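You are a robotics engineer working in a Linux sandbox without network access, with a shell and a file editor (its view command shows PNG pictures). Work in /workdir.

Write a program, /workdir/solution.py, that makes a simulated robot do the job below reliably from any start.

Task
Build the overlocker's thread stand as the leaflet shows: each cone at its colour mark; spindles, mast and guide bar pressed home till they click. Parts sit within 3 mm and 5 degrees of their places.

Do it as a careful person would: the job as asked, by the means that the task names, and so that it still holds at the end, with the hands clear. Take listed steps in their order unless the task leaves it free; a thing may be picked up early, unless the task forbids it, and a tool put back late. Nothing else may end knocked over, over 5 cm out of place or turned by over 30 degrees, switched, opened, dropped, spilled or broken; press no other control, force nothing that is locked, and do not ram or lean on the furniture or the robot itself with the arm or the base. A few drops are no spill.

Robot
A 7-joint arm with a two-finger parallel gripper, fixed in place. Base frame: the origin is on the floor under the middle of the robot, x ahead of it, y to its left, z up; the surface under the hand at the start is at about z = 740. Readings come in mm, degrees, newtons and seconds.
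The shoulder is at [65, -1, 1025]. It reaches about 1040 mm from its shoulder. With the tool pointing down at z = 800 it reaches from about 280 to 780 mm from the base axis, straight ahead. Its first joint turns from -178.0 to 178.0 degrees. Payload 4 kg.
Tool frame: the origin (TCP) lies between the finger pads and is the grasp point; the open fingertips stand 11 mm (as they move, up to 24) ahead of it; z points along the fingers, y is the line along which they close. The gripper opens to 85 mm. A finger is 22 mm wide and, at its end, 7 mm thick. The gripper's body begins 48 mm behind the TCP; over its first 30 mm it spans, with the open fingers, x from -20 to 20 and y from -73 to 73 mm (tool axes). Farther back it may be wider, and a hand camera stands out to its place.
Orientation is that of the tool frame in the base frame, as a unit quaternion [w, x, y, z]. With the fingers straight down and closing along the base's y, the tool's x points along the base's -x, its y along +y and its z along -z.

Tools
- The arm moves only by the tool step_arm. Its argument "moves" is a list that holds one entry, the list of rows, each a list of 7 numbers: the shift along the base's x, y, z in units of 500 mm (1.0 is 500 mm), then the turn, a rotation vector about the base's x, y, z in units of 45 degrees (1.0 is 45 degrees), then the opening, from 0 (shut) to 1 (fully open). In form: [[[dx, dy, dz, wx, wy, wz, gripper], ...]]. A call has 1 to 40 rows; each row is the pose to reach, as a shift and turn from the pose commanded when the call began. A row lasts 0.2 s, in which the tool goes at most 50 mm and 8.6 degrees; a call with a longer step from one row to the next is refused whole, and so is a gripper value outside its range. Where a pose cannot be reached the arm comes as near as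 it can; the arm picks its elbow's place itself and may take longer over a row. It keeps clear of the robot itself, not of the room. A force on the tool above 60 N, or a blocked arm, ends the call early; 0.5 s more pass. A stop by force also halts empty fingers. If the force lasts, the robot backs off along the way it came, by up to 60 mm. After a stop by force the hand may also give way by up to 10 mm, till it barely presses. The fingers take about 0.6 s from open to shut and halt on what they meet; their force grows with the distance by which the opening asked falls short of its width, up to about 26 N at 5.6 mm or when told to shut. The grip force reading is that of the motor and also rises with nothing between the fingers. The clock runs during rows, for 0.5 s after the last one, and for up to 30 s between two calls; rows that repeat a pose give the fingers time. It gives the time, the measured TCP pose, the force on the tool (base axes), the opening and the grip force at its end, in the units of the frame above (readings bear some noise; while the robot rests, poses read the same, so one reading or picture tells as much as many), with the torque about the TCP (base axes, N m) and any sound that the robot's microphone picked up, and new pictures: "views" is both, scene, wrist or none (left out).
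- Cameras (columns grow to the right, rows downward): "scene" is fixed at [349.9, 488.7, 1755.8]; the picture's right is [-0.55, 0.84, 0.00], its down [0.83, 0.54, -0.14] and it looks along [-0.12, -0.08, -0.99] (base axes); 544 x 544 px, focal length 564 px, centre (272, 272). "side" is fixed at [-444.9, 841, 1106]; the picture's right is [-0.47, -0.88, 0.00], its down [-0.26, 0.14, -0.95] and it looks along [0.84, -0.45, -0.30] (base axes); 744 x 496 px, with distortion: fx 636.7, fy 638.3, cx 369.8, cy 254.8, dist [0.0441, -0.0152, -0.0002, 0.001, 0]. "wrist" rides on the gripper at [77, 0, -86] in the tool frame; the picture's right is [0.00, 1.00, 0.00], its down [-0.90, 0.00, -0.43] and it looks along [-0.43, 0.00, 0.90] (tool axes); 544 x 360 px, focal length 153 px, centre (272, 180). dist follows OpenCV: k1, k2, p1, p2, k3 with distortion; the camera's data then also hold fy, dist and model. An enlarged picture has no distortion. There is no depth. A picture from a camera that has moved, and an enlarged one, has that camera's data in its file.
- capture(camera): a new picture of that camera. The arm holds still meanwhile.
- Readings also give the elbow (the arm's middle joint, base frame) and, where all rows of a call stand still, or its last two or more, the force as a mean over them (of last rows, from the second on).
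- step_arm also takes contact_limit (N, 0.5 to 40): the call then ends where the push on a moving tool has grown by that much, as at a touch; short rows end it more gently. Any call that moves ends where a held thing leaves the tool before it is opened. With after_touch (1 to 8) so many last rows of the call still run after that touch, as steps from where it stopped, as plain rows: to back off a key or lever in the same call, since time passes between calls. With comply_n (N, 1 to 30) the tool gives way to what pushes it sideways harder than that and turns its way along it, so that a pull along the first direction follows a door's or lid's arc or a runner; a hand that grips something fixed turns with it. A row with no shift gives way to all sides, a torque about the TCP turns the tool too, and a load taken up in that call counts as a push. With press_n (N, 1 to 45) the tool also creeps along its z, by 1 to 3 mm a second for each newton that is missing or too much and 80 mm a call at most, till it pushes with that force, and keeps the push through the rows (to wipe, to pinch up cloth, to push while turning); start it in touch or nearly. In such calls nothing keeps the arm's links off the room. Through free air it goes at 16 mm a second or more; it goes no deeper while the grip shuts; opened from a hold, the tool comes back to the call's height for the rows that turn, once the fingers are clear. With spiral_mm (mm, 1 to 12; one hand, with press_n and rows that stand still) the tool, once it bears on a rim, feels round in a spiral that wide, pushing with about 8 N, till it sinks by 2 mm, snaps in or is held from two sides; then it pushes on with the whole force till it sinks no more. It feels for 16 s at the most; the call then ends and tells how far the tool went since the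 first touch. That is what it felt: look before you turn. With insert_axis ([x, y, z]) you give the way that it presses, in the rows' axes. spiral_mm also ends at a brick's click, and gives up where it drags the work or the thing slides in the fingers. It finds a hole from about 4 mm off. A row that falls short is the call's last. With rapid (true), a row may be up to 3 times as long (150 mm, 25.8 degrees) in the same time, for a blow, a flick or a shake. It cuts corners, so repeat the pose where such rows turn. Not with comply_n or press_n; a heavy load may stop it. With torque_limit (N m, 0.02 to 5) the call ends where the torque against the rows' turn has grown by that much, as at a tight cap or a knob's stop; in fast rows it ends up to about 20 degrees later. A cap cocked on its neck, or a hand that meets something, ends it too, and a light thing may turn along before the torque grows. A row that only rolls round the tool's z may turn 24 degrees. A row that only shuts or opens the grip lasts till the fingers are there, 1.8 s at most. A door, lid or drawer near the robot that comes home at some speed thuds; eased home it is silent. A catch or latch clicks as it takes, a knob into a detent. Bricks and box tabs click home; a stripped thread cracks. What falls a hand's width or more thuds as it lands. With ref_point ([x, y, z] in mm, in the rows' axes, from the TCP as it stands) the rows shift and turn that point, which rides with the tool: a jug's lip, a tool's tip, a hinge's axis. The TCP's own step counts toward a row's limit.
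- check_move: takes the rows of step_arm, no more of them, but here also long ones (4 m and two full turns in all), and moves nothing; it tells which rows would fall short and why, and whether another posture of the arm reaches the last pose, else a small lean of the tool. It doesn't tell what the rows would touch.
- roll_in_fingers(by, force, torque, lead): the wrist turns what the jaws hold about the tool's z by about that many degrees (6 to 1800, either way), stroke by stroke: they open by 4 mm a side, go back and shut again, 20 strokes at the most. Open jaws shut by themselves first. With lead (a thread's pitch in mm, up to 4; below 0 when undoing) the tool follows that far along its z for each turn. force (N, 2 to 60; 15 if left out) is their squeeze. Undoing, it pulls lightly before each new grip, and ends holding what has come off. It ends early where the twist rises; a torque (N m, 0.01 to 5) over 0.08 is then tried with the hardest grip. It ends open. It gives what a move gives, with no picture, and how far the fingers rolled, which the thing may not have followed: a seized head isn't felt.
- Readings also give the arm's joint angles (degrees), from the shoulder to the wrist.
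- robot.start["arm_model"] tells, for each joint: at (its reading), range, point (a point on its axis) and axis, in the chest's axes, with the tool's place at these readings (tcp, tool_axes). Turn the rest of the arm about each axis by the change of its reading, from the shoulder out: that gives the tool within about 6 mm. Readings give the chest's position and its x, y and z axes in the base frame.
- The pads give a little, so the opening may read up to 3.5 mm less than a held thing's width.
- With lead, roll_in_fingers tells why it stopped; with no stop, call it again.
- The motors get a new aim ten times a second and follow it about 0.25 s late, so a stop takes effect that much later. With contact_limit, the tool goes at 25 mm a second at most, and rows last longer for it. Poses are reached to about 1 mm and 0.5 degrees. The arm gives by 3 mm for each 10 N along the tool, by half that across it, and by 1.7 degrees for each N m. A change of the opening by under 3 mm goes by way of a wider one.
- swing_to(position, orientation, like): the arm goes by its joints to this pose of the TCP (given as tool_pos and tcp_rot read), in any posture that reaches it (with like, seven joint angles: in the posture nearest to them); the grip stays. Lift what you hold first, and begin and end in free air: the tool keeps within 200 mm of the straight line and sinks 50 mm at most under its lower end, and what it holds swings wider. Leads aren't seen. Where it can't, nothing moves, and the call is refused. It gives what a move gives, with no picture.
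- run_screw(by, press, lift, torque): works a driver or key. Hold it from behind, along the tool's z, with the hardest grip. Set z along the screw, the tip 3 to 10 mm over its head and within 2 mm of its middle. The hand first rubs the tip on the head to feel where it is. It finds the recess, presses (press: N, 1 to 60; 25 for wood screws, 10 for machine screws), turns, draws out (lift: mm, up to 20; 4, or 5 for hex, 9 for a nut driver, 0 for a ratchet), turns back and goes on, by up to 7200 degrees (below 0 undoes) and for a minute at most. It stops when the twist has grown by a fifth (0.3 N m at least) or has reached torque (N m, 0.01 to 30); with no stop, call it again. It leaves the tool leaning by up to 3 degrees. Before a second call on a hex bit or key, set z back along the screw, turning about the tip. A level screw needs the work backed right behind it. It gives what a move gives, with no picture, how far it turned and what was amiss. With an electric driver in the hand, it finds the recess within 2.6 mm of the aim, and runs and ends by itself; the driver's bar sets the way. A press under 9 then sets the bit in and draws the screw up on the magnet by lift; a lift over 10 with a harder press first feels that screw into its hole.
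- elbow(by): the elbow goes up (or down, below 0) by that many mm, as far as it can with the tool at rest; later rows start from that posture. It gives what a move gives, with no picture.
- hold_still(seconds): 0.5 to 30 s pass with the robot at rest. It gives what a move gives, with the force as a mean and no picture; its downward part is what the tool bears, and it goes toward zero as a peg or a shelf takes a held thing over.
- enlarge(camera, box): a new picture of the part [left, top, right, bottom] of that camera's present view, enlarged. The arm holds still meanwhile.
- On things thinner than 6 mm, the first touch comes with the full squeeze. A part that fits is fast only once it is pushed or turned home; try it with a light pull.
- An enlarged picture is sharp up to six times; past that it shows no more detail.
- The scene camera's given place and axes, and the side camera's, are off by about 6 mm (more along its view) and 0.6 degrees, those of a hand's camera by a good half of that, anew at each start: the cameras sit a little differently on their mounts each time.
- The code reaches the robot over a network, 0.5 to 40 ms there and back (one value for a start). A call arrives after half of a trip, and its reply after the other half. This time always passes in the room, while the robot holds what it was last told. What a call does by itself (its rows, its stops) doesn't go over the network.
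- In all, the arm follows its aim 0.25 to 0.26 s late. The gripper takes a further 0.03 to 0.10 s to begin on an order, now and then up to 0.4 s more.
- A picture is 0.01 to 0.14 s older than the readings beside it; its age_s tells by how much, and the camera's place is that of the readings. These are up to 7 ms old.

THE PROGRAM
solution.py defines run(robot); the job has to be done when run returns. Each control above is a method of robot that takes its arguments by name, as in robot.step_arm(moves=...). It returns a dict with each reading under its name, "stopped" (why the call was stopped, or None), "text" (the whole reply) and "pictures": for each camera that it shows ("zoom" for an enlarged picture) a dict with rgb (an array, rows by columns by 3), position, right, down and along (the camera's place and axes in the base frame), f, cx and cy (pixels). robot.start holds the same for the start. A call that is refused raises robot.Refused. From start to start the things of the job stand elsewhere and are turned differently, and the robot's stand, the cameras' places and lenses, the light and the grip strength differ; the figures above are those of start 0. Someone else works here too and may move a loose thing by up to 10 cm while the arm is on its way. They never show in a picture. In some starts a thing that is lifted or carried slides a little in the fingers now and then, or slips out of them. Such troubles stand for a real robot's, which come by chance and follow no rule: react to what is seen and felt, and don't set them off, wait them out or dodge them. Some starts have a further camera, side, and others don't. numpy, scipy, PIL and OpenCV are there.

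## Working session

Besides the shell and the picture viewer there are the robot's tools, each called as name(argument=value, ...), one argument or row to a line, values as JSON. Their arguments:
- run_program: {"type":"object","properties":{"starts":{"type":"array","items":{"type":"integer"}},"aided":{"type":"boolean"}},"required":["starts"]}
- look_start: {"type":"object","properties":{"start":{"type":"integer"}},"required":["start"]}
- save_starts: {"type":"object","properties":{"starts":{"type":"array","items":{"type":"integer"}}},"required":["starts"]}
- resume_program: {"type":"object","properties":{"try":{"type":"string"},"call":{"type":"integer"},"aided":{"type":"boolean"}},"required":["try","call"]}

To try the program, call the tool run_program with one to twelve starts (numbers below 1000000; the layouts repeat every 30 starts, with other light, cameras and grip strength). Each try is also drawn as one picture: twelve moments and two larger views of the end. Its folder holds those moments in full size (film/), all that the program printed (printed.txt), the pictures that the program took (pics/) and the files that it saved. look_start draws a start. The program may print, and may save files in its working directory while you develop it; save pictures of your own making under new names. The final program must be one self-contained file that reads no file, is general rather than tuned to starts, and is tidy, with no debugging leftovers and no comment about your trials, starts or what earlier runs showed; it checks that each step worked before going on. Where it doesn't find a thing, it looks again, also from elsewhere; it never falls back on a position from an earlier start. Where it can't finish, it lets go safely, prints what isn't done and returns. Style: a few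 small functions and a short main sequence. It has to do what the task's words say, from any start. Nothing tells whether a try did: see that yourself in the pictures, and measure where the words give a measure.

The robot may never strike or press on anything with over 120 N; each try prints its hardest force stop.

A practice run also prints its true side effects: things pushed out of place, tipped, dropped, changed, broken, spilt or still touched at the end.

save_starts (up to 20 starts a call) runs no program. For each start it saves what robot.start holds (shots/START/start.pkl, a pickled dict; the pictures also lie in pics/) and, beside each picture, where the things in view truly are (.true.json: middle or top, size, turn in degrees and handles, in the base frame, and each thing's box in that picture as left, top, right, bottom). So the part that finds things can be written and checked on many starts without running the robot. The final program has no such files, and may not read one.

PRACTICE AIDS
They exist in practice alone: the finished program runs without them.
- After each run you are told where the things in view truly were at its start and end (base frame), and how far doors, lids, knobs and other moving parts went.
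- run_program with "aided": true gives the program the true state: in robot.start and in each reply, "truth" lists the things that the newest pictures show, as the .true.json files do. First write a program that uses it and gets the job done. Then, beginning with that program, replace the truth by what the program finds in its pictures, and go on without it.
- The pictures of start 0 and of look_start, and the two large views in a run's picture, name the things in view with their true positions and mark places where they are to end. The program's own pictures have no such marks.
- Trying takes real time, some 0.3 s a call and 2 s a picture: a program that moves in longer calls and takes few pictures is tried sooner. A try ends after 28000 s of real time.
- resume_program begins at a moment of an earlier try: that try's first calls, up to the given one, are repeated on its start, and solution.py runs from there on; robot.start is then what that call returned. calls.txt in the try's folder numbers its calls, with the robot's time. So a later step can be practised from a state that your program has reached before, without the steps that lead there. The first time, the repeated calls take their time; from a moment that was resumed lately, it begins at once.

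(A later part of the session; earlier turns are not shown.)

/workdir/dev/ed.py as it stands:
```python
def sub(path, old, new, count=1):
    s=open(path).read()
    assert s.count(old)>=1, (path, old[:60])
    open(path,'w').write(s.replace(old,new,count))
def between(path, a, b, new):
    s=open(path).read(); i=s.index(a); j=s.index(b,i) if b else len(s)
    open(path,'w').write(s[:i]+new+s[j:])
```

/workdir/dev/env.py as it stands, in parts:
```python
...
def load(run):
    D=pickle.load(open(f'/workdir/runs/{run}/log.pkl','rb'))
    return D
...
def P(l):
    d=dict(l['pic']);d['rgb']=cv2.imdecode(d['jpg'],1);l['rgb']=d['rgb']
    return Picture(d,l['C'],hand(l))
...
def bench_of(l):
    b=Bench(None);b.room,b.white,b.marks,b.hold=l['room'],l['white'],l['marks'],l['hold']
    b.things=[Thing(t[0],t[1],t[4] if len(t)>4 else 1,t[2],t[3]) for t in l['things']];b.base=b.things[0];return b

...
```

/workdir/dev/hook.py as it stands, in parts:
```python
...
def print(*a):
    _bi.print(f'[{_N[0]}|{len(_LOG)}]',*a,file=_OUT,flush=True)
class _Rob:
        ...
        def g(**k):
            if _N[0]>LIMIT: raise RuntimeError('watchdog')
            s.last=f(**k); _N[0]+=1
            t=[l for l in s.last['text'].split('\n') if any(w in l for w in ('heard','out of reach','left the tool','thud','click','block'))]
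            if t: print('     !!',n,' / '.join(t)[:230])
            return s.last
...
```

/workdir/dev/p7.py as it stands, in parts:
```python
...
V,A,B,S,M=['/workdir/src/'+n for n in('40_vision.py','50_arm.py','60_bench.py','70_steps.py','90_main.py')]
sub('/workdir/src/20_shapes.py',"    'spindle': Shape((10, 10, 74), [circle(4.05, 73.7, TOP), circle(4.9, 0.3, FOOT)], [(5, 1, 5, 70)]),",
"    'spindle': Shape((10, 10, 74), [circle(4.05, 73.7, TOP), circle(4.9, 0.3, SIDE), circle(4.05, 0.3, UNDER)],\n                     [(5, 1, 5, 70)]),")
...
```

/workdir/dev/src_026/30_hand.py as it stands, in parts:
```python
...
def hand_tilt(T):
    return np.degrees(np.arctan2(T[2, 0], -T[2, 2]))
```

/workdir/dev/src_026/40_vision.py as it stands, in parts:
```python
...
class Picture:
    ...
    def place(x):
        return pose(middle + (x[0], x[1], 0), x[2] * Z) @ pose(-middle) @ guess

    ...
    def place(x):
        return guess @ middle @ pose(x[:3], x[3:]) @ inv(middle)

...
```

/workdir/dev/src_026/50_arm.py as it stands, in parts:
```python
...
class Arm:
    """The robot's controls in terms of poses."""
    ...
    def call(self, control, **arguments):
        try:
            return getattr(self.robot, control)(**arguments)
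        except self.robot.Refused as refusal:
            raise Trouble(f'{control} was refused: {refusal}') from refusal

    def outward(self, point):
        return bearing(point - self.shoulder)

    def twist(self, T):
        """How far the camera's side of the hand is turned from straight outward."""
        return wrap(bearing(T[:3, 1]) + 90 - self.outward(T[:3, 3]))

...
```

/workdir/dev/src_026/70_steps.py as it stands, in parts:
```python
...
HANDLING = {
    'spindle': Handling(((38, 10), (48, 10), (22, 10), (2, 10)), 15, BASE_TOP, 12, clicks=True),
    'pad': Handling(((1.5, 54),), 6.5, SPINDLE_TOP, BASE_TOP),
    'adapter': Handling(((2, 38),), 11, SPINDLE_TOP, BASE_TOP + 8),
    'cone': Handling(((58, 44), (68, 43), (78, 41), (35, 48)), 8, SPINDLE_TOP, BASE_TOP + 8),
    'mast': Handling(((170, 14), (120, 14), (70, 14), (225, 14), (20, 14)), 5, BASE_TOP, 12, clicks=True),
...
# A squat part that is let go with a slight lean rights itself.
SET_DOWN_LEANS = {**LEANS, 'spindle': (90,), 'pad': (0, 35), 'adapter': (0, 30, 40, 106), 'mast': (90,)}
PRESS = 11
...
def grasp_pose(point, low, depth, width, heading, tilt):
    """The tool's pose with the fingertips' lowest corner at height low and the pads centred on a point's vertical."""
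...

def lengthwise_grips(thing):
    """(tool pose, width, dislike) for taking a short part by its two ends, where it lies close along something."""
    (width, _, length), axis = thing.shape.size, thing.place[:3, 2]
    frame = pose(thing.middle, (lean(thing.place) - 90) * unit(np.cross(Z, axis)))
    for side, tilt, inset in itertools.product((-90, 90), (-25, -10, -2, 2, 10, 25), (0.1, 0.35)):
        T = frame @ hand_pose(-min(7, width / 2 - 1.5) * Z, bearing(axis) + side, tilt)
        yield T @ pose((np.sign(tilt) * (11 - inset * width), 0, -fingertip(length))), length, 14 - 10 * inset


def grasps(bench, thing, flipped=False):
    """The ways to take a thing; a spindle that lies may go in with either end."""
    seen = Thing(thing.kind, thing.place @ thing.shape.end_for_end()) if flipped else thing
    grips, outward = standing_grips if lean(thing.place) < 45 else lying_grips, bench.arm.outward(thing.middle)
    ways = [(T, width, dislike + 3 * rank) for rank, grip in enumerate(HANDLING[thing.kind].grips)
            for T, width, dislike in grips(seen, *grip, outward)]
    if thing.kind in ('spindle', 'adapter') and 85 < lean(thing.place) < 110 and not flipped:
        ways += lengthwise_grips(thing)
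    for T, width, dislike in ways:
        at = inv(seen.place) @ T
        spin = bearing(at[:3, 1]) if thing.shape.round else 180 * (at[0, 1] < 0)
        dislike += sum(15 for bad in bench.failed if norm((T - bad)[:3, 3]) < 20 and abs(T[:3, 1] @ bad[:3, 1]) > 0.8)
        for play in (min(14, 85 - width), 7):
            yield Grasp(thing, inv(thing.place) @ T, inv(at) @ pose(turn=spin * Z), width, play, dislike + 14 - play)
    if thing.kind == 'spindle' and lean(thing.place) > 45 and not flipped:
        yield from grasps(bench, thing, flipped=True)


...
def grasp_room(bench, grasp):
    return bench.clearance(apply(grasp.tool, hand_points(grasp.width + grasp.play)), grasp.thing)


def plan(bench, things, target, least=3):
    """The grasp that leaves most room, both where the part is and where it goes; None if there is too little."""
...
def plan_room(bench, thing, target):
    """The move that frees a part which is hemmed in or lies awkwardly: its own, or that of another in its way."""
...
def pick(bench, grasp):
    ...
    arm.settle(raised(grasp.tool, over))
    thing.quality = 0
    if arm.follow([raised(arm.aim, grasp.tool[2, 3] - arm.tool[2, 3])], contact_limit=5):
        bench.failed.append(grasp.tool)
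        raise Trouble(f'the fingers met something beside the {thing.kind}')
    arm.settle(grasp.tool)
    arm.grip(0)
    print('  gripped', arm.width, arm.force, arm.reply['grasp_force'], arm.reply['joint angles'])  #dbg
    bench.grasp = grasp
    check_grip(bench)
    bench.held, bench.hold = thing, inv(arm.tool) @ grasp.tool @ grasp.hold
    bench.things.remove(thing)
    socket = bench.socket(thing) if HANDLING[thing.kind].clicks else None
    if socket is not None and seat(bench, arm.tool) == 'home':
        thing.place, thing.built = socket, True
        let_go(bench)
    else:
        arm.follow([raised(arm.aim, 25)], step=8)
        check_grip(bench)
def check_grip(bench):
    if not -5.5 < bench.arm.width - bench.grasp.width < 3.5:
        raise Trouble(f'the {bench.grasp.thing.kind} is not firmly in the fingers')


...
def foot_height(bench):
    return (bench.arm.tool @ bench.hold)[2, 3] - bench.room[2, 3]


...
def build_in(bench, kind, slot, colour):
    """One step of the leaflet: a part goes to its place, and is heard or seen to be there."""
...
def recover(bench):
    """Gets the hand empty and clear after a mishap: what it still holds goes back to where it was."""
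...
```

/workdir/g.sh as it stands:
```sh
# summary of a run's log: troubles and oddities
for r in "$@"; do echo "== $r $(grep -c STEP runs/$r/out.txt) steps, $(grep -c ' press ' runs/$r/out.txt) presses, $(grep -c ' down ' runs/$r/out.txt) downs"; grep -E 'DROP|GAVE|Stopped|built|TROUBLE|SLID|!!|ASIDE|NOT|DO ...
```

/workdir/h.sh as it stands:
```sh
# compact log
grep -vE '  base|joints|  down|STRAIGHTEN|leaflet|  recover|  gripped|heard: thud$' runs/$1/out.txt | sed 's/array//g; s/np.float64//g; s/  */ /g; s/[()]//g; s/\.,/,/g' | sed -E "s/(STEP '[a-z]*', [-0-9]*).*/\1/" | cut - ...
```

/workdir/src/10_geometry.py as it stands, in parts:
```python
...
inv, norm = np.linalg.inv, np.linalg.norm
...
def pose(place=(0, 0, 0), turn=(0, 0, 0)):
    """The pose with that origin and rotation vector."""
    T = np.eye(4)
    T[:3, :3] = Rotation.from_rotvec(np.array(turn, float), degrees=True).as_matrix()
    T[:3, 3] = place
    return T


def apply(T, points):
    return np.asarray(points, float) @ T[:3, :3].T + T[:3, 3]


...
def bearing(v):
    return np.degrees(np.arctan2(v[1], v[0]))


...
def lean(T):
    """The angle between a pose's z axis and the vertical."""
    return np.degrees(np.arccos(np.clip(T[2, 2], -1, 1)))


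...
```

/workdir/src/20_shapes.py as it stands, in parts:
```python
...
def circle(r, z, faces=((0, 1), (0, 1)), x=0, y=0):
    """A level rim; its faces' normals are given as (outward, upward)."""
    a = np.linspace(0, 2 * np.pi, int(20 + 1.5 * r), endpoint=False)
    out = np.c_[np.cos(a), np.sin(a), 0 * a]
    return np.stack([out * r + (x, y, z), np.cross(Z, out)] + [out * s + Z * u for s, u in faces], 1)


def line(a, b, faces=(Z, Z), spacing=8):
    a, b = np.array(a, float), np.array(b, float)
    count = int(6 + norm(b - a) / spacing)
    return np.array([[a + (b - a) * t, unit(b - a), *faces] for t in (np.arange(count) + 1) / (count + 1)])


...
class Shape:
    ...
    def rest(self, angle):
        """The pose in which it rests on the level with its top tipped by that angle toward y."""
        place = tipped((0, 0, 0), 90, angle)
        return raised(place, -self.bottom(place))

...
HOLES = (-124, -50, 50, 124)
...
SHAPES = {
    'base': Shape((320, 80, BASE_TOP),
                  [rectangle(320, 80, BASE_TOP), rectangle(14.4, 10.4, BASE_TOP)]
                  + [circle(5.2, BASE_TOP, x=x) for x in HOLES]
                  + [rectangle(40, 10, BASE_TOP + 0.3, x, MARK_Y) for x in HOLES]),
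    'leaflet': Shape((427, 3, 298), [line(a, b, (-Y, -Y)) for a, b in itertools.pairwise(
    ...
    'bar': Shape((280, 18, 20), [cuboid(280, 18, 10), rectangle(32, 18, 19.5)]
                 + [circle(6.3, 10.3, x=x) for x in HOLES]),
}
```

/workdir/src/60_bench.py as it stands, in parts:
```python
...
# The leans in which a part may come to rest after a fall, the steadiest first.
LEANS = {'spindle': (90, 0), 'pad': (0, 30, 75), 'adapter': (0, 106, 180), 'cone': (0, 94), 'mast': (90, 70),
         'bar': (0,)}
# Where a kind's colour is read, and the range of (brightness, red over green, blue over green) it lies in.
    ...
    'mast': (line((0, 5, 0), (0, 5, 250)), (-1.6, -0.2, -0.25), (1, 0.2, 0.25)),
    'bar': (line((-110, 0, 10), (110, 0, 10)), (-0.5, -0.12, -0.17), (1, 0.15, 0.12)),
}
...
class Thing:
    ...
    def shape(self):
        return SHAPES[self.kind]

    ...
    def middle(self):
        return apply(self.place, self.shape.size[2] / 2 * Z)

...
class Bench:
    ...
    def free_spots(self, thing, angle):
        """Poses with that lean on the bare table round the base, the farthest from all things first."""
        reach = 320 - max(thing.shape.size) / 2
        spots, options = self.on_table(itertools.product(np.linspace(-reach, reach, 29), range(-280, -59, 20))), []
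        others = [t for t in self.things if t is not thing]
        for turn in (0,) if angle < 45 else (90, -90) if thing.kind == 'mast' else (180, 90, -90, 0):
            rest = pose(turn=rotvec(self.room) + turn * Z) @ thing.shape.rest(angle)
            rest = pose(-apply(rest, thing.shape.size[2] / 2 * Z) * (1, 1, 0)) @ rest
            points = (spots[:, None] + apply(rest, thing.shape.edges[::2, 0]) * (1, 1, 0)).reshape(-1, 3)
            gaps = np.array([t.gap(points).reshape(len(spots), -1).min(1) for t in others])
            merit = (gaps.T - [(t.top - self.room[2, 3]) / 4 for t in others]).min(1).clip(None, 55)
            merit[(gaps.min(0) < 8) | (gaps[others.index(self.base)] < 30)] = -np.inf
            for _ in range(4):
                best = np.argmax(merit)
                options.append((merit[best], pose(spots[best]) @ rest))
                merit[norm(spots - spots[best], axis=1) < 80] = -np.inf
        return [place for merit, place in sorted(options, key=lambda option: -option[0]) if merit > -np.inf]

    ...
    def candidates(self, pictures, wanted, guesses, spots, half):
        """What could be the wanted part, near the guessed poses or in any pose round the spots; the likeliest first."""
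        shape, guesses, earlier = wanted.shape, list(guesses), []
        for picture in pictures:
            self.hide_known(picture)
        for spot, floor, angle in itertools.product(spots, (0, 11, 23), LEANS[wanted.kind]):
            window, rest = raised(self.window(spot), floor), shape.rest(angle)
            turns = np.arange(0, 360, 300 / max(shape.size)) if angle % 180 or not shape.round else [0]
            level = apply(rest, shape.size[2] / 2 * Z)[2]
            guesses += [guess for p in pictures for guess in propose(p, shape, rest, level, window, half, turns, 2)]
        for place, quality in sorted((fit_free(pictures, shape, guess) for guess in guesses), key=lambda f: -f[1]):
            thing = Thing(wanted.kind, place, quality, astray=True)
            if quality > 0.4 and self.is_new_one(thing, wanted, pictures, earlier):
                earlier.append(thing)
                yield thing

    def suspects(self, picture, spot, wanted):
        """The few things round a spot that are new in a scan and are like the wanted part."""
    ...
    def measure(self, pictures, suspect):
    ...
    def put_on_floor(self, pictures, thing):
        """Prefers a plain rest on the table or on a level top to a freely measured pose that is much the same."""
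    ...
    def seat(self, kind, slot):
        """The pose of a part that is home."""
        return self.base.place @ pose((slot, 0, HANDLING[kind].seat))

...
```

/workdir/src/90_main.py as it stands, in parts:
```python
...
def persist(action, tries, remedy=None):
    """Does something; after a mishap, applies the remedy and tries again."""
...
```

View /workdir/pics/show.png

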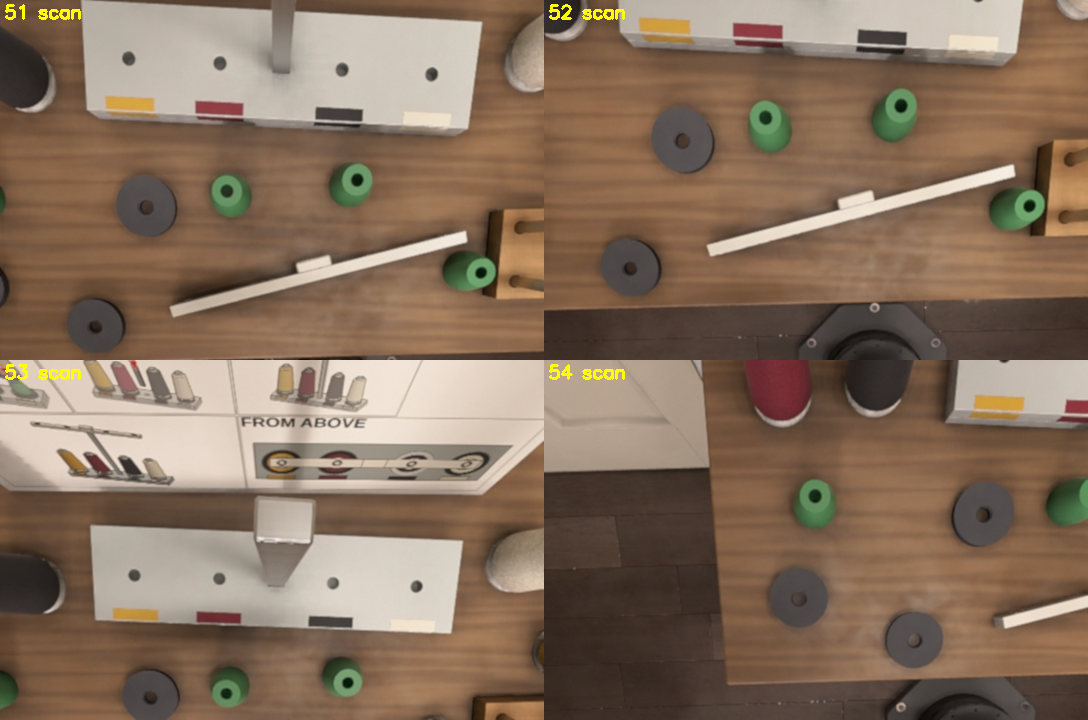

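```bash
cd /workdir/dev && python3 - <<'E'
from ed import *
p='/workdir/src/20_shapes.py'
sub(p,'''                 + [circle(6.3, 10.3, x=x) for x in HOLES]),''','''                 + [circle(6.3, 10.3, x=x) for x in HOLES]
                 + [line(a, b, (y * Y / 9,) * 2) for y in (-9, 9) for a, b in itertools.pairwise(
                     ((-16, y, 10), (-16, y, 19.5), (16, y, 19.5), (16, y, 10)))]),''')
p='/workdir/src/60_bench.py'
sub(p,"""'cone': (0, 94), 'mast': (90, 70),
         'bar': (0,)}""","""'cone': (0, 94),
         'mast': (90, 70, 45), 'bar': (0, 90)}""")
sub(p,"'bar': (line((-110, 0, 10), (110, 0, 10)),","'bar': (line((-110, 0, 6), (110, 0, 6)),")
sub(p,"turns = np.arange(0, 360, 300 / max(shape.size)) if","turns = np.arange(0, 360, max(2, 300 / max(shape.size))) if")
sub(p,"        for turn in (0,) if angle < 45 else (90, -90) if thing.kind == 'mast' else (180, 90, -90, 0):\n",
"        turns = {'mast': (90, -90), 'bar': (0, 180)}.get(thing.kind, (0,) if angle < 45 else (180, 90, -90, 0))\n        for turn in turns:\n")
p='/workdir/src/70_steps.py'
sub(p,"""SET_DOWN_LEANS = {**LEANS, 'spindle': (90,), 'pad': (0, 35), 'adapter': (0, 30, 40, 106), 'mast': (90,)}""",
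"""SET_DOWN_LEANS = {'spindle': (90,), 'pad': (0, 35), 'adapter': (0, 30, 40, 106), 'cone': (0, 94), 'mast': (90,),
                  'bar': (0, 30, 40)}""")
sub(p,'''def lengthwise_grips(thing):''','''def edgewise_grips(thing, height, width, _):
    """(tool pose, width, dislike) for taking the guide bar by its hub, where it lies on its side."""
    for turn, slant in itertools.product((0, 180), (5, 20, 30)):
        t, heading = np.radians(slant), bearing(thing.place[:3, 2]) + turn
        point = apply(thing.place, (height + 11 / np.cos(t)) * Z)
        yield grasp_pose(point, point[2] - 7.5, 22 * np.sin(t), width, heading, slant if turn else -slant), width, t


def lengthwise_grips(thing):''')
sub(p,'''    grips, outward = standing_grips if lean(thing.place) < 45 else lying_grips, bench.arm.outward(thing.middle)
    ways = [(T, width, dislike + 3 * rank) for rank, grip in enumerate(HANDLING[thing.kind].grips)
            for T, width, dislike in grips(seen, *grip, outward)]''','''    grips = standing_grips if lean(thing.place) < 45 else edgewise_grips if thing.kind == 'bar' else lying_grips
    ways = [(T, width, dislike + 3 * rank) for rank, grip in enumerate(HANDLING[thing.kind].grips)
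            for T, width, dislike in grips(seen, *grip, bench.arm.outward(thing.middle))]''')
sub(p,'''    bench.grasp = grasp
    check_grip(bench)
''','''    if thing.kind == 'mast' and abs(arm.width - (24 - grasp.width)) < 2:    # it lies on its other face
        grasp.width, grasp.hold = 24 - grasp.width, grasp.hold @ pose(turn=90 * Z)
    bench.grasp = grasp
    check_grip(bench)
''')
E
cat > t19.py <<'E'
from env import *
# on-side bar: find it in the logged scans, and plan
class R: pass
for run,i in (('028_start39',19),('028_start3',51),('028_start3',52)):
    D=load(run);L=D['log'];l=L[i];b=bench_of(l);B=b.base.place;p=P(l);t0=time.time()
    r=R();r.start=D['start'];b.arm=Arm(r)
    w=Thing('bar',b.seat('bar',0))
    c=p.camera;ray=c[:3,:3]@np.r_[((272,180)-p.centre)/p.f,1];spot=c[:3,3]+ray*(b.room[2,3]+5-c[2,3])/ray[2]-5*Z
    F=b.suspects(p,spot,w);print('t',round(time.time()-t0))
    t=F[0];print('hub bearing',bearing((inv(B)@t.place)[:3,2]))
    if run=='028_start39': print([ (round(x.quality,2),apply(inv(B),x.middle),lean(x.place)) for x in b.measure([P(L[j]) for j in (21,22,23)],t)])
    b.put_on_floor([p],t)
    b.things=[o for o in b.things if o.built]+[Thing('cone',b.seat('cone',x),built=True) for x in HOLES]+[t]
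    for dy in (0,-40,-80,40):
      for rot in (0,180):
        t2=Thing('bar',pose(t.middle*(1,1,0)+dy*B[:3,1],rot*Z)@pose(-t.middle*(1,1,0))@t.place,astray=True);b.things[-1]=t2
        t0=time.time();g=plan(b,[t2],w.place);m=None if g else plan_room(b,t2,w.place)
        d=lambda g:(round(hand_tilt(g.tool)),round(b.arm.twist(g.tool)),round(grasp_room(b,g)))
        print('  ',apply(inv(B),t2.middle).round(),round(bearing((inv(B)@t2.place)[:3,2])),g and d(g),m and (d(m[0]),apply(inv(B),m[1][:3,3]).round(),round(lean(m[1]))),round(time.time()-t0,1))
E
python3 t19.py
```

```text
  suspects [(array([ 10., -69.,  10.]), 94, 0.95), (array([68., 69., 31.]), 87, 0.56)]
t 35
hub bearing -85.29451739695534
  examine [  9.06 -68.24   9.1 ] 102.9 -85 0.89 True
   resting 0.69 0.84 [  9.47 -69.99   9.  ] 2.6
[(np.float64(0.79), array([  9.47, -69.99,   9.  ]), np.float64(89.99999999999999))]
   resting 0.84 0.93 [  9.66 -69.71   9.  ] 1.4
   [ 10. -70.   9.] -85 (-20, 164, 9) None 0.0
   [ 10. -70.   9.] 95 None None 0.4
   [  10. -110.    9.] -85 (-20, 162, 9) None 0.0
   [  10. -110.    9.] 95 None None 0.4
   [  10. -150.    9.] -85 (-20, 160, 9) None 0.0
   [  10. -150.    9.] 95 None ((-5, -18, 9), array([-186., -206.,    4.]), 30) 0.3
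   [ 10. -30.   9.] -85 None None 0.8
   [ 10. -30.   9.] 95 None None 0.3
  suspects [(array([  41., -164.,   10.]), 90, 0.98), (array([  51., -169.,   32.]), 90, 0.75), (array([  71., -163.,   33.]), 90, 0.57)]
t 33
hub bearing 106.984775005376
   resting 0.92 1.0 [  40.97 -165.06    9.  ] 1.2
   [  41. -165.    9.] 107 None ((-5, -5, 9), array([-171., -221.,    4.]), 30) 0.2
   [  41. -165.    9.] -73 None None 0.3
   [  41. -205.    9.] 107 (-20, -7, 9) None 0.0
   [  41. -205.    9.] -73 None None 0.3
   [  41. -245.    9.] 107 (-20, -10, 9) None 0.0
   [  41. -245.    9.] -73 None None 0.3
   [  41. -125.    9.] 107 None None 0.4
   [  41. -125.    9.] -73 None ((20, -3, 9), array([-171., -222.,    6.]), 40) 0.4
  suspects [(array([  41., -165.,   10.]), 90, 0.96), (array([  69., -157.,   24.]), 89, 0.67), (array([ 12., -44.,  41.]), 87, 0.56)]
t 36
hub bearing 106.68546878153929
   resting 0.99 1.0 [  41.37 -164.73    9.  ] 0.7
   [  41. -165.    9.] 107 None ((-5, -5, 9), array([-171., -221.,    4.]), 30) 0.2
   [  41. -165.    9.] -73 None None 0.3
   [  41. -205.    9.] 107 (-20, -7, 9) None 0.0
   [  41. -205.    9.] -73 None None 0.3
   [  41. -245.    9.] 107 (-20, -10, 9) None 0.0
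   [  41. -245.    9.] -73 None None 0.3
   [  41. -125.    9.] 107 None None 0.4
   [  41. -125.    9.] -73 None ((20, -3, 9), array([-171., -222.,    6.]), 40) 0.3
```

```bash
cd /workdir/dev && python3 - <<'E'
from ed import *
p='/workdir/src/70_steps.py'
sub(p,"'bar': (0, 30, 40)}","'bar': (0, 30, 40, 90)}")
between(p,'def edgewise_grips(','def lengthwise_grips(','''def edgewise_grips(thing, height, width, _):
    """(tool pose, width, dislike) for taking the guide bar by its hub, endwise or across, where it lies on its side."""
    for turn, slant in itertools.product((0, 180), (5, 20, 30)):
        t, heading = np.radians(slant), bearing(thing.place[:3, 2]) + turn
        point = apply(thing.place, (height + 11 / np.cos(t)) * Z)
        yield grasp_pose(point, point[2] - 7.5, 22 * np.sin(t), width, heading, slant if turn else -slant), width, t
        yield grasp_pose(thing.middle, thing.middle[2] - 3, 8, 20, heading + 90, slant - 5), 20, t


''')
E
cat > t20.py <<'E'
from env import *
class R: pass
for run,i in (('028_start39',19),('028_start3',51),('028_start8',19)):
    D=load(run);L=D['log'];l=L[i];b=bench_of(l);B=b.base.place
    r=R();r.start=D['start'];b.arm=Arm(r)
    w=Thing('bar',b.seat('bar',0))
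    b.things=[o for o in b.things if o.kind in('base','block')]+[Thing('cone',b.seat('cone',x),built=True) for x in HOLES]+[Thing('mast',b.seat('mast',0),built=True),None]
    print(run)
    for y in (-70,-100,-130,-170,-210,-250):
      out=[]
      for rot in (0,15,180,195):
        t2=Thing('bar',B@pose((0,y,0),rot*Z)@pose(-10*Y)@SHAPES['bar'].rest(90),astray=True);b.things[-1]=t2
        g=plan(b,[t2],w.place);m=None if g else plan_room(b,t2,w.place)
        d=lambda g:(g.width,round(hand_tilt(g.tool)),round(b.arm.twist(g.tool)))
        out.append(str(d(g) if g else m and (d(m[0]),round(lean(m[1])))))
      print('  ',y,' | '.join(out))
E
python3 t20.py
cat > e8.py <<'E'
LIMIT=900
def prepare(b,left):
    global insert
    arm=b.arm;rng=np.random.default_rng(int(abs(b.base.place[0,3])*10)+SEED);armed=[0];call=arm.call
    def dropping(control,**k):
        if control=='step_arm' and armed[0] and b.held and len(k['moves'][0])>7 and 'contact_limit' not in k and foot_height(b)>15:
            rows=k['moves'][0];r=int(rng.integers(len(rows)//3,len(rows)-1));armed[0]-=1
            if armed[0]==0:
                k['moves']=[rows[:r]+[[*row[:6],min(1,(arm.width+10)/85)] for row in rows[r:r+2]]]
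                call(control,**k);rep=dict(call(control,moves=[[[0,0,0,0,0,0,min(1,(arm.width+10)/85)]]*2+[[0]*7]*6],views='wrist'));rep['stopped']='emulated';print('DROP',b.held.kind,r,len(rows),apply(inv(b.base.place),rep['tool_pos']))
                return rep
        return call(control,**k)
    arm.call=dropping
    for i,step in enumerate(left):
        armed[0]=int(rng.choice([1,1,1,2])) if i in DROPS else 0
        persist(lambda:build_in(b,*step),6,lambda:recover(b))
    return []
SEED=3;DROPS=(16,17)
E
cd ..; sh mk.sh dev/e8.py
```

```text
028_start39
   -70 None | None | (32, -20, 158) | ((32, 30, -6), 30)
   -100 ((20, 0, 68), 90) | ((20, 0, 83), 90) | (32, -20, 157) | ((32, 30, -8), 30)
   -130 ((20, 0, 66), 90) | ((20, 0, 81), 90) | (32, -20, 155) | ((32, 30, -9), 30)
   -170 ((32, -5, -25), 30) | ((32, -5, -10), 30) | (32, -20, 153) | ((32, 20, -11), 40)
   -210 (32, -20, -27) | (32, -20, -13) | (32, -20, 150) | ((32, 20, -14), 40)
   -250 (32, -20, -30) | (32, -20, -15) | ((32, -5, 148), 30) | ((32, -5, 163), 30)
028_start3
   -70 None | None | (32, -20, 157) | ((32, 30, -8), 30)
   -100 ((20, 0, 66), 90) | ((20, 0, 81), 90) | (32, -20, 155) | ((32, 30, -9), 30)
   -130 ((20, 0, 65), 90) | ((20, 0, 80), 90) | (32, -20, 154) | ((32, 20, -11), 40)
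   -170 ((32, -5, -27), 30) | ((32, -5, -12), 30) | (32, -20, 151) | ((32, 20, -13), 40)
   -210 (32, -20, -29) | (32, -20, -15) | ((32, -5, 148), 30) | ((32, -5, 164), 30)
   -250 (32, -20, -32) | (32, -20, -18) | ((32, -5, 145), 30) | ((32, -5, 160), 30)
028_start8
   -70 None | None | ((32, 30, -8), 30) | ((32, 30, 8), 30)
   -100 ((20, 0, 82), 90) | ((20, 0, 97), 90) | ((32, 30, -8), 30) | ((32, 30, 7), 30)
   -130 ((20, 0, 82), 90) | ((20, 0, 97), 90) | ((32, 30, -9), 30) | ((32, 30, 7), 30)
   -170 ((32, -5, -9), 30) | ((32, -5, 6), 30) | ((32, 20, -10), 40) | ((32, 20, 6), 40)
   -210 (32, -20, -10) | (32, -20, 5) | ((20, 0, -100), 90) | ((20, 0, -85), 90)
   -250 (32, -20, -11) | (32, -20, 3) | ((20, 0, -101), 90) | ((20, 0, -86), 90)
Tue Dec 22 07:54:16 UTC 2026
```

run_program(
  starts=[33,38,41,44],
  aided=true,
)

```text
start 33: the program ran to its end; ended at 899 s after 577 calls; force stops 0; side effects: none; picture: runs/029_start33/film.png
truly, at the start (base frame, mm): thread stand base middle [607.0, 149.0, 752.0], turned -94.0 degrees; felt pad middle [432.0, 444.0, 744.0], turned 118.0 degrees; cone adapter middle [513.0, 426.0, 757.0], turned -133.0 degrees; yellow thread cone middle [535.0, -125.0, 794.0], turned 43.0 degrees; felt pad middle [390.0, 335.0, 744.0], turned -153.0 degrees; cone adapter middle [514.0, 192.0, 757.0], turned -35.0 degrees; red thread cone middle [605.0, 452.0, 794.0], turned 90.0 degrees; felt pad middle [501.0, 276.0, 744.0], turned 88.0 degrees; cone adapter middle [441.0, -22.0, 757.0], turned 178.0 degrees; black thread cone middle [610.0, 372.0, 794.0], turned -2.0 degrees; felt pad middle [725.0, 449.0, 744.0], turned 161.0 degrees; cone adapter middle [515.0, 93.0, 757.0], turned 131.0 degrees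; white thread cone middle [618.0, -73.0, 794.0], turned 84.0 degrees; spindle middle [426.0, -61.0, 781.0], turned 90.0 degrees; spindle middle [474.0, -61.0, 781.0], turned 90.0 degrees; spindle middle [426.0, -109.0, 781.0], turned 90.0 degrees
truly, at the end (base frame, mm): thread stand base middle [607.0, 149.0, 752.0], turned -94.0 degrees; felt pad middle [616.0, 273.0, 768.0], turned 110.0 degrees; cone adapter middle [615.0, 273.0, 789.0], turned 178.0 degrees; yellow thread cone middle [615.0, 273.0, 826.0], turned 54.0 degrees; felt pad middle [604.0, 100.0, 768.0], turned -172.0 degrees; cone adapter middle [604.0, 100.0, 789.0], turned -62.0 degrees; red thread cone middle [608.0, 198.0, 826.0], turned 10.0 degrees; felt pad middle [611.0, 198.0, 768.0], turned 97.0 degrees; cone adapter middle [599.0, 26.0, 789.0], turned -93.0 degrees; black thread cone middle [604.0, 99.0, 826.0], turned -41.0 degrees; felt pad middle [599.0, 26.0, 768.0], turned -164.0 degrees; cone adapter middle [610.0, 199.0, 789.0], turned 118.0 degrees; white thread cone middle [598.0, 25.0, 826.0], turned 102.0 degrees; spindle middle [604.0, 99.0, 789.0], turned 124.0 degrees; spindle middle [616.0, 273.0, 789.0], turned 94.0 degrees; spindle middle [599.0, 26.0, 789.0], turned 117.0 degrees

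start 38: the program ran to its end; ended at 1173 s after 618 calls; force stops 0; side effects: none; picture: runs/029_start38/film.png
truly, at the start (base frame, mm): thread stand base middle [399.0, 479.0, 752.0], turned -42.0 degrees; felt pad middle [31.0, 556.0, 744.0], turned 174.0 degrees; cone adapter middle [243.0, 496.0, 757.0], turned 135.0 degrees; yellow thread cone middle [533.0, 224.0, 794.0], turned 139.0 degrees; felt pad middle [118.0, 498.0, 744.0], turned 160.0 degrees; cone adapter middle [303.0, 434.0, 757.0], turned 107.0 degrees; red thread cone middle [161.0, 669.0, 794.0], turned 111.0 degrees; felt pad middle [105.0, 601.0, 744.0], turned -123.0 degrees; cone adapter middle [363.0, 380.0, 757.0], turned 111.0 degrees; black thread cone middle [251.0, 632.0, 794.0], turned -116.0 degrees; felt pad middle [198.0, 576.0, 744.0], turned 138.0 degrees; cone adapter middle [489.0, 282.0, 757.0], turned 22.0 degrees; white thread cone middle [573.0, 323.0, 794.0], turned 180.0 degrees; spindle middle [415.0, 187.0, 781.0], turned 135.0 degrees; spindle middle [449.0, 221.0, 781.0], turned 135.0 degrees; spindle middle [449.0, 153.0, 781.0], turned 135.0 degrees
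truly, at the end (base frame, mm): thread stand base middle [399.0, 479.0, 752.0], turned -42.0 degrees; felt pad middle [362.0, 513.0, 768.0], turned 160.0 degrees; cone adapter middle [306.0, 562.0, 789.0], turned 114.0 degrees; yellow thread cone middle [305.0, 562.0, 826.0], turned 162.0 degrees; felt pad middle [491.0, 397.0, 768.0], turned -174.0 degrees; cone adapter middle [361.0, 513.0, 789.0], turned 95.0 degrees; red thread cone middle [361.0, 512.0, 826.0], turned 108.0 degrees; felt pad middle [306.0, 563.0, 768.0], turned -116.0 degrees; cone adapter middle [436.0, 446.0, 789.0], turned 108.0 degrees; black thread cone middle [435.0, 447.0, 826.0], turned -140.0 degrees; felt pad middle [437.0, 447.0, 768.0], turned 79.0 degrees; cone adapter middle [492.0, 397.0, 789.0], turned 82.0 degrees; white thread cone middle [492.0, 396.0, 826.0], turned -135.0 degrees; spindle middle [307.0, 562.0, 789.0], turned 155.0 degrees; spindle middle [362.0, 513.0, 789.0], turned 154.0 degrees; spindle middle [491.0, 397.0, 789.0], turned 162.0 degrees

start 41: the program ran to its end; ended at 1406 s after 849 calls; force stops 0; side effects: none; picture: runs/029_start41/film.png
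truly, at the start (base frame, mm): thread stand base middle [309.0, 566.0, 752.0], turned -46.0 degrees; felt pad middle [-49.0, 629.0, 744.0], turned -80.0 degrees; cone adapter middle [172.0, 552.0, 757.0], turned 170.0 degrees; yellow thread cone middle [438.0, 341.0, 794.0], turned 145.0 degrees; felt pad middle [17.0, 548.0, 744.0], turned 138.0 degrees; cone adapter middle [237.0, 503.0, 757.0], turned 129.0 degrees; red thread cone middle [102.0, 783.0, 794.0], turned 167.0 degrees; felt pad middle [38.0, 725.0, 744.0], turned -115.0 degrees; cone adapter middle [479.0, 402.0, 757.0], turned 100.0 degrees; black thread cone middle [185.0, 814.0, 794.0], turned 34.0 degrees; felt pad middle [93.0, 652.0, 744.0], turned -11.0 degrees; cone adapter middle [582.0, 382.0, 757.0], turned -12.0 degrees; white thread cone middle [338.0, 392.0, 794.0], turned 126.0 degrees; spindle middle [344.0, 258.0, 781.0], turned 135.0 degrees; spindle middle [378.0, 292.0, 781.0], turned 135.0 degrees; spindle middle [378.0, 224.0, 781.0], turned 135.0 degrees
truly, at the end (base frame, mm): thread stand base middle [309.0, 566.0, 752.0], turned -46.0 degrees; felt pad middle [275.0, 602.0, 768.0], turned -106.0 degrees; cone adapter middle [274.0, 601.0, 789.0], turned 139.0 degrees; yellow thread cone middle [224.0, 656.0, 826.0], turned -125.0 degrees; felt pad middle [223.0, 656.0, 768.0], turned 72.0 degrees; cone adapter middle [223.0, 655.0, 789.0], turned 103.0 degrees; red thread cone middle [273.0, 600.0, 826.0], turned 139.0 degrees; felt pad middle [397.0, 477.0, 768.0], turned -119.0 degrees; cone adapter middle [396.0, 477.0, 789.0], turned -125.0 degrees; black thread cone middle [345.0, 530.0, 826.0], turned -3.0 degrees; felt pad middle [345.0, 530.0, 768.0],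 turned -85.0 degrees; cone adapter middle [344.0, 530.0, 789.0], turned 2.0 degrees; white thread cone middle [396.0, 476.0, 826.0], turned 115.0 degrees; spindle middle [344.0, 530.0, 789.0], turned 146.0 degrees; spindle middle [223.0, 655.0, 789.0], turned 137.0 degrees; spindle middle [396.0, 478.0, 789.0], turned 144.0 degrees

start 44: the program ran to its end; ended at 947 s after 607 calls; force stops 0; side effects: none; picture: runs/029_start44/film.png
truly, at the start (base frame, mm): thread stand base middle [391.0, 552.0, 752.0], turned -43.0 degrees; felt pad middle [54.0, 642.0, 744.0], turned 27.0 degrees; cone adapter middle [274.0, 530.0, 757.0], turned 141.0 degrees; yellow thread cone middle [548.0, 282.0, 794.0], turned 123.0 degrees; felt pad middle [146.0, 561.0, 744.0], turned 23.0 degrees; cone adapter middle [347.0, 280.0, 757.0], turned 41.0 degrees; red thread cone middle [188.0, 761.0, 794.0], turned 37.0 degrees; felt pad middle [263.0, 840.0, 744.0], turned 127.0 degrees; cone adapter middle [323.0, 484.0, 757.0], turned -72.0 degrees; black thread cone middle [254.0, 708.0, 794.0], turned 135.0 degrees; felt pad middle [137.0, 695.0, 744.0], turned -31.0 degrees; cone adapter middle [390.0, 218.0, 757.0], turned 100.0 degrees; white thread cone middle [657.0, 364.0, 794.0], turned 3.0 degrees; spindle middle [415.0, 258.0, 781.0], turned 135.0 degrees; spindle middle [449.0, 292.0, 781.0], turned 135.0 degrees; spindle middle [449.0, 224.0, 781.0], turned 135.0 degrees
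truly, at the end (base frame, mm): thread stand base middle [391.0, 553.0, 752.0], turned -43.0 degrees; felt pad middle [428.0, 519.0, 768.0], turned -34.0 degrees; cone adapter middle [354.0, 586.0, 789.0], turned 115.0 degrees; yellow thread cone middle [299.0, 637.0, 826.0], turned 140.0 degrees; felt pad middle [354.0, 588.0, 768.0], turned 15.0 degrees; cone adapter middle [482.0, 469.0, 789.0], turned 119.0 degrees; red thread cone middle [355.0, 584.0, 826.0], turned 1.0 degrees; felt pad middle [482.0, 468.0, 768.0], turned -173.0 degrees; cone adapter middle [300.0, 637.0, 789.0], turned -86.0 degrees; black thread cone middle [427.0, 517.0, 826.0], turned 107.0 degrees; felt pad middle [301.0, 637.0, 768.0], turned -23.0 degrees; cone adapter middle [428.0, 518.0, 789.0], turned 144.0 degrees; white thread cone middle [481.0, 468.0, 826.0], turned 33.0 degrees; spindle middle [428.0, 519.0, 789.0], turned 146.0 degrees; spindle middle [300.0, 637.0, 789.0], turned 145.0 degrees; spindle middle [482.0, 468.0, 789.0], turned 151.0 degrees
```

```bash
cd /workdir; for s in 33 38 41 44; do echo "== $s"; N=30 sh g.sh 029_start$s | grep -vE 'heard: thud$' | awk -F'[][|]' '1' | head -8; W=170 sh h.sh 029_start$s | sed -n "/STEP 'mast'/,\$p" | grep -vE 'suspects \[\]|resting|truth after' | head -60; done
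```

```text
== 33
== 029_start33 20 steps, 3 presses, 21 downs
[220|49] ASIDE cone 1 [-237.09 -219.22 0. ] 0 -142
[381|83] TROUBLE the cone is no longer where it was
[381|83] recover 57.8 [-216.19 -19.82 163.44] None
[531|114] DROP bar 8 10 [ -0.05 -102.02 337.84]
[531|114] TROUBLE the fingers are empty
[531|114] recover 0.0 [ -0.05 -102.02 337.84] emulated
[577|128] The thread stand is built.
[488|107] STEP 'mast', 0
[488|107] pick mast [ 26.76 -194.94 5. ] tilt -30 twist 59 w 14.0 7 room 4
[492|109] aim mast 0.79 [-0.72 0.1 0. ]
[505|111] hold [ 0.93 -0.04 1.32] [ 0.02 -0.29 0.04] 0.91 0.91 13.7 
[511|112] !! step_arm heard: snap
[514|112] STEP 'bar', 0
[516|112] pick bar [ 7.63 -157.52 10. ] tilt 5 twist -22 w 32 14 room 39
[520|114] aim bar 0.94 [-0.1 0.6 0. ]
[531|114] DROP bar 8 10 [ -0.05 -102.02 337.84]
[531|114] TROUBLE the fingers are empty
[533|114] STEP 'bar', 0
[535|115] suspects [[ -1, -100, 10.], 3, 0.89, [-75, -95, 10.], 6, 0.58, [ 68, -106, 24.], 5, 0.53]
[541|118] examine [ -1.87 -99.81 10.11] 3.8 -96 0.78 True
[541|118] pick bar [ -1.79 -99.9 10. ] tilt 10 twist -28 w 32 14 room 8
[545|120] aim bar 0.93 [0.27 0.71 0. ]
[558|122] hold [-0.18 -0.36 -0.47] [-0.08 0.12 0.02] 0.9 0.9 32.1 
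[567|123] press 3 [ 0.22 -0.06 254.34] [ 0.7 0.9 -0.3]
[568|123] !! step_arm heard: snap
[573|124] seat [ 1.68 -0.35 0.35] 0.3 0.76
[574|125] seat [ 0.63 -1.12 0.57] 0.4 0.82
[575|126] seat [ 0.43 -1.15 0.27] 0.5 0.73
[576|127] seat [ 0.26 1.28 -0.47] 1.6 0.78
[577|128] seat [1.25 0.44 0.37] 0.4 0.89
[577|128] The thread stand is built.
== 38
== 029_start38 21 steps, 3 presses, 19 downs
[455|105] TROUBLE the mast is no longer where it was
[455|105] recover 27.7 [ -63.52 -215.42 65.18] None
[497|114] !! elbow out of reach, approached as far as the arm can: row 1
[516|117] DROP bar 6 10 [ -1.48 -21.48 325.68]
[516|117] TROUBLE the fingers are empty
[516|117] recover 0.0 [ -1.48 -21.48 325.68] emulated
[526|121] ASIDE bar None [-191.68 -212.11 9. ] 90 87
[451|103] STEP 'mast', 0
[451|103] pick mast [ -9.91 -221.27 5. ] tilt -30 twist 64 w 14.0 14 room 6
[455|105] aim mast 0 [0. 0. 0.]
[455|105] TROUBLE the mast is no longer where it was
[457|105] STEP 'mast', 0
[459|106] suspects [[ 63, -250, 3.], 90, 0.97, [ 50, -254, 59.], 66, 0.6, [ 67, -254, 47.], 70, 0.48]
[467|109] examine [ 63.78 -250.31 4. ] 88.7 173 0.85 True
[467|109] examine [ 51.97 -259.22 41.34] 58.9 -15 0.39 False
[467|109] pick mast [ 63.12 -250.73 5. ] tilt -30 twist 74 w 14.0 14 room 6
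[471|111] aim mast 0.72 [-1.11 -0.22 0. ]
[484|113] hold [0.77 0.44 0.47] [-0.03 0.21 -0. ] 0.83 0.83 14.2 
[492|114] !! step_arm heard: snap
[492|114] press 2 [-1.46 1.52 11.46] [0.1 2.3 4.5]
[495|114] STEP 'bar', 0
[496|114] REFUSED [29.6, 30.3, -71.3, 74.6, -149.4, -89.3, 154.6]
[497|114] !! elbow out of reach, approached as far as the arm can: row 1
[499|114] pick bar [ -8.48 -170.46 10. ] tilt 5 twist -13 w 32 14 room 39
[503|116] aim bar 0.76 [0.25 0.14 0. ]
[516|117] DROP bar 6 10 [ -1.48 -21.48 325.68]
[516|117] TROUBLE the fingers are empty
[518|117] STEP 'bar', 0
[520|118] suspects [[ 0, -99, 10.], 91, 0.96, [ 47, -109, 13.], 86, 0.71, [ -61, -111, 11.], 86, 0.63]
[526|121] examine [ 0.2 -100.95 8.7 ] 96.0 91 0.77 True
[526|121] ASIDE bar None [-191.68 -212.11 9. ] 90 87
[526|121] pick bar [ 0.2 -99.69 9. ] tilt 0 twist 83 w 20 14 room 19
[530|123] aim bar 1.0 [0.14 0.69 0. ]
[541|124] hold [0.22 0.56 0.06] [-0.02 0.59 -0.08] 0.89 0.89 20.0 
[545|124] set down bar -1.1450589549630195
[550|125] suspects [[-191, -203, 10.], 89, 0.99, [-142, -216, 10.], 91, 0.57, [-255, -210, 10.], 90, 0.55]
[558|128] examine [-191.59 -210.69 8.8 ] 103.3 -93 0.74 True
[558|128] pick bar [-191.56 -212.51 9. ] tilt -20 twist 141 w 32 14 room 9
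[562|130] aim bar 0.51 [-0.12 -0.14 0. ]
[570|130] TROUBLE the fingers are empty
[572|130] STEP 'bar', 0
[575|131] suspects [[-191, -202, 10.], 90, 0.96, [-133, -216, 13.], 91, 0.59, [-246, -200, 11.], 90, 0.52]
[583|134] examine [-190.96 -202.19 9.43] 87.8 87 0.78 True
[583|134] pick bar [-190.96 -202.38 9. ] tilt -20 twist -35 w 32 14 room 9
[587|136] aim bar 0.76 [ 0.4 -0.34 0. ]
[600|138] hold [0.08 0.46 0.82] [-0.27 0.43 -0. ] 0.74 0.75 31.8 
[606|139] !! step_arm heard: snap
[613|140] seat [-1.86 -0.24 -0.62] 0.5 0.85
[614|141] seat [-0.5 -0.93 -0.26] 0.2 0.74
[615|142] seat [-0.75 -0.91 0.53] 0.3 0.83
[616|143] seat [-1.51 -1.14 -0.13] 0.4 0.82
[617|144] seat [-1.23 0.64 -0.18] 0.7 0.83
[617|144] The thread stand is built.
== 41
== 029_start41 24 steps, 17 presses, 34 downs
[398|87] !! step_arm heard: thud / stopped in row 19: the held thing left the tool; the commanded pose is now the measured one
[398|87] TROUBLE the fingers are empty
[398|87] recover 0.0 [-125.48 -104.78 251.22] stopped in row 19: the held thing left the tool; the commanded pose is now the measured one
[480|107] hold [-1.92 -1.15 2.06] [-0.07 -0.09 -0.09] 0.99 0.99 44.9 SLID
[505|111] DROP mast 27 29 [ -0.46 -123.98 349.72]
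[505|111] TROUBLE the fingers are empty
[505|111] recover 0.0 [ -0.46 -123.98 349.72] emulated
[490|109] STEP 'mast', 0
[490|109] pick mast [ -6.99 -220.52 5. ] tilt -30 twist 44 w 14.0 14 room 6
[494|111] aim mast 0.75 [1.53 0.2 0. ]
[505|111] DROP mast 27 29 [ -0.46 -123.98 349.72]
[505|111] TROUBLE the fingers are empty
[507|111] STEP 'mast', 0
[509|112] suspects [[136, -94, 5.], 89, 0.71, [ 130, -102, 47.], 69, 0.65, [ 104, -110, 91.], 46, 0.65]
[515|115] examine [134.56 -92.67 8.35] 91.2 180 0.73 True
[515|115] examine [107.18 -93.7 13.77] 102.6 177 0.55 False
[515|115] pick mast [134.62 -93.09 5. ] tilt -20 twist 66 w 14.0 14 room 7
[519|117] aim mast 0 [0. 0. 0.]
[519|117] TROUBLE the mast is no longer where it was
[521|117] STEP 'mast', 0
[523|118] suspects [[136, -93, 7.], 90, 0.86, [ 75, -93, 6.], 89, 0.63, [ 106, -102, 92.], 48, 0.62]
[529|121] examine [136.43 -92.79 9.43] 89.8 -180 0.67 True
[531|121] pick mast [135.22 -93.47 5. ] tilt -20 twist 66 w 14.0 14 room 7
[535|123] aim mast 0.48 [-1.64 0.64 0. ]
[548|125] hold [-2.79 -0.41 -0.85] [ 0.05 -0.61 -0.05] 0.95 0.95 9.7 
[557|126] press 3 [-1.37 0.5 16.45] [ 0.5 -0.5 -1. ]
[564|126] press 5 [-2.8 0.68 12.35] [ 0.4 -0.3 0.2]
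[567|127] hold [ 0.84 0.1 -0.44] [-0. -3.7 -0. ] 0.75 0.98 9.7 
[579|128] press 5 [-1.86 -0.87 23.78] [1.1 0.1 0.2]
[582|129] hold [-0.08 0.29 -0.4 ] [-0.02 0.2 0.08] 0.99 0.99 9.7 
[594|130] press 5 [ 0.13 -0.06 24.38] [ 1.2 -0.1 -1.2]
[597|131] hold [-0.05 -0.12 0.05] [ 0.01 0.02 -0.01] 1.0 1.0 9.7 
[609|132] press 5 [-0.26 -0.19 23.69] [0.7 0.5 1.6]
[612|133] hold [ 0.06 0.13 -0.06] [0.01 0.07 0.07] 0.96 0.96 9.7 
[625|134] press 6 [ 2.23 -2.11 24.33] [-0.5 0.1 -0.6]
[628|135] hold [ 0.17 -0.37 0.23] [ 0.03 0.07 -0.04] 0.99 0.99 9.7 
[640|136] press 5 [-1.92 1.53 23.84] [ 0.4 -0.3 2.6]
[643|137] hold [0.19 0.19 0.2 ] [-0.01 0.08 0.01] 0.95 0.95 9.7 
[654|138] press 5 [ 0.66 1. 23.9 ] [-0.1 0. -0.1]
[657|139] hold [-0.13 0.14 -0.13] [-0. -0.12 0.08] 0.99 0.99 9.7 
[670|140] press 6 [-1.59 -1.81 23.89] [-0.1 -0.6 2.3]
[672|140] TROUBLE the mast does not go in
[674|141] hold [-0.85 -0.16 -0.51] [ 0.01 0.41 -0.01] 0.94 0.94 9.7 
[678|141] set down mast 0.8638827883262366
[683|141] STEP 'mast', 0
[683|141] pick mast [133.61 -94.41 5. ] tilt -20 twist 66 w 10.0 14 room 6
[687|143] aim mast 0.88 [ 0.72 -1.72 0. ]
[700|145] hold [-0.06 0.62 0.21] [-0.01 -0.64 0.13] 0.98 0.98 10.0 
[709|146] press 3 [ 0.14 0.75 14.74] [-0.6 0.2 -0.7]
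[716|146] press 5 [-1.35 1.32 9.66] [-1.8 -0.1 3. ]
[719|147] hold [ 0.26 0.24 -0.07] [ 0.01 -0.26 0.04] 0.99 0.99 10.0 
[731|148] press 5 [-0.98 -0.17 9.83] [-0.2 0.3 0.4]
[733|148] TROUBLE this end of the mast does not click
[735|149] hold [-0.65 -0.2 -0.26] [ 0.06 -0.34 0.04] 0.95 0.95 10.0 
[739|149] set down mast -1.7788939422687235
[744|149] STEP 'mast', 0
[744|149] pick mast [135.37 -93.3 5. ] tilt -30 twist -96 w 10.0 14 room 6
[749|151] aim mast 0.7 [-0.49 0.62 0. ]
[763|153] hold [-3.66 0.67 2.03] [ 0.02 -2.7 0.09] 0.62 0.91 9.9 SLID
[775|154] press 5 [ 2.28 0.68 20.88] [-0.4 1. -1.8]
[778|155] hold [-0.83 0.33 0.76] [0.01 2.18 0.06] 0.89 0.89 9.9 
[787|156] !! step_arm heard: snap
[787|156] press 3 [-1.42 -0.8 12.29] [-2.3 0.3 5.4]
[790|156] STEP 'bar', 0
[790|156] pick bar [ 29.01 -168.82 10. ] tilt 10 twist -26 w 32 14 room 39
[794|158] aim bar 0.86 [-0.78 -0.09 0. ]
[805|158] DROP bar 4 10 [ 29.57 -174.16 291.82]
== 44
== 029_start44 20 steps, 7 presses, 23 downs
[101|25] hold [-4.22 -2.15 5.21] [-0.1 1.35 0.01] 0.73 0.81 10.0 SLID
[186|39] TROUBLE the fingers are empty
[186|39] recover 0.0 [-182.8 -165.28 25.98] None
[251|55] ASIDE cone 1 [-277.03 -194.22 0. ] 0 -112
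[565|120] DROP bar 6 8 [ -1.24 -0.9 327.98]
[565|120] TROUBLE the fingers are empty
[565|120] recover 0.1 [ -1.24 -0.9 327.98] emulated
[518|112] STEP 'mast', 0
[518|112] pick mast [ -12.31 -231.42 5. ] tilt -30 twist 58 w 14.0 14 room 6
[522|114] aim mast 0.86 [ 1.64 -1.36 0. ]
[535|116] hold [ 0.19 -0.73 -1.02] [-0.16 0.27 -0.43] 0.78 0.78 14.0 
[543|117] !! step_arm heard: snap
[543|117] press 2 [ 0.39 -0.58 12.43] [ 0.3 -3.5 3.5]
[546|117] STEP 'bar', 0
[548|117] pick bar [ 25.26 -164.82 10. ] tilt 10 twist -19 w 32 14 room 39
[552|119] aim bar 0.86 [-0.15 0.65 0. ]
[565|120] DROP bar 6 8 [ -1.24 -0.9 327.98]
[565|120] TROUBLE the fingers are empty
[567|120] STEP 'bar', 0
[569|121] suspects [[ -9, -94, 10.], 6, 0.75, [ 64, -87, 10.], 6, 0.52, [ -84, -100, 10.], 6, 0.5]
[575|124] examine [ -8.6 -93.7 10.05] 0.7 -80 0.77 True
[575|124] examine [ 11.61 -93.64 17.12] 12.0 -84 0.35 False
[575|124] pick bar [ -8.65 -93.71 10. ] tilt 15 twist -10 w 32 14 room 12
[579|126] aim bar 0.79 [-0.59 0.41 0. ]
[592|128] hold [ 0.19 -0.98 -0.18] [ 0.07 -0. 0.19] 0.9 0.9 32.1 
[598|129] !! step_arm heard: snap
[603|130] seat [ 0.85 -1.94 -0.32] 0.6 0.75
[604|131] seat [ 0.38 -1.63 -0.02] 0.4 0.71
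[605|132] seat [ 1.97 -1.49 -0.67] 0.6 0.81
[606|133] seat [-0.63 -0.86 0.06] 0.5 0.69
[607|134] seat [1.61 0. 0.17] 0.7 0.88
[607|134] The thread stand is built.
```

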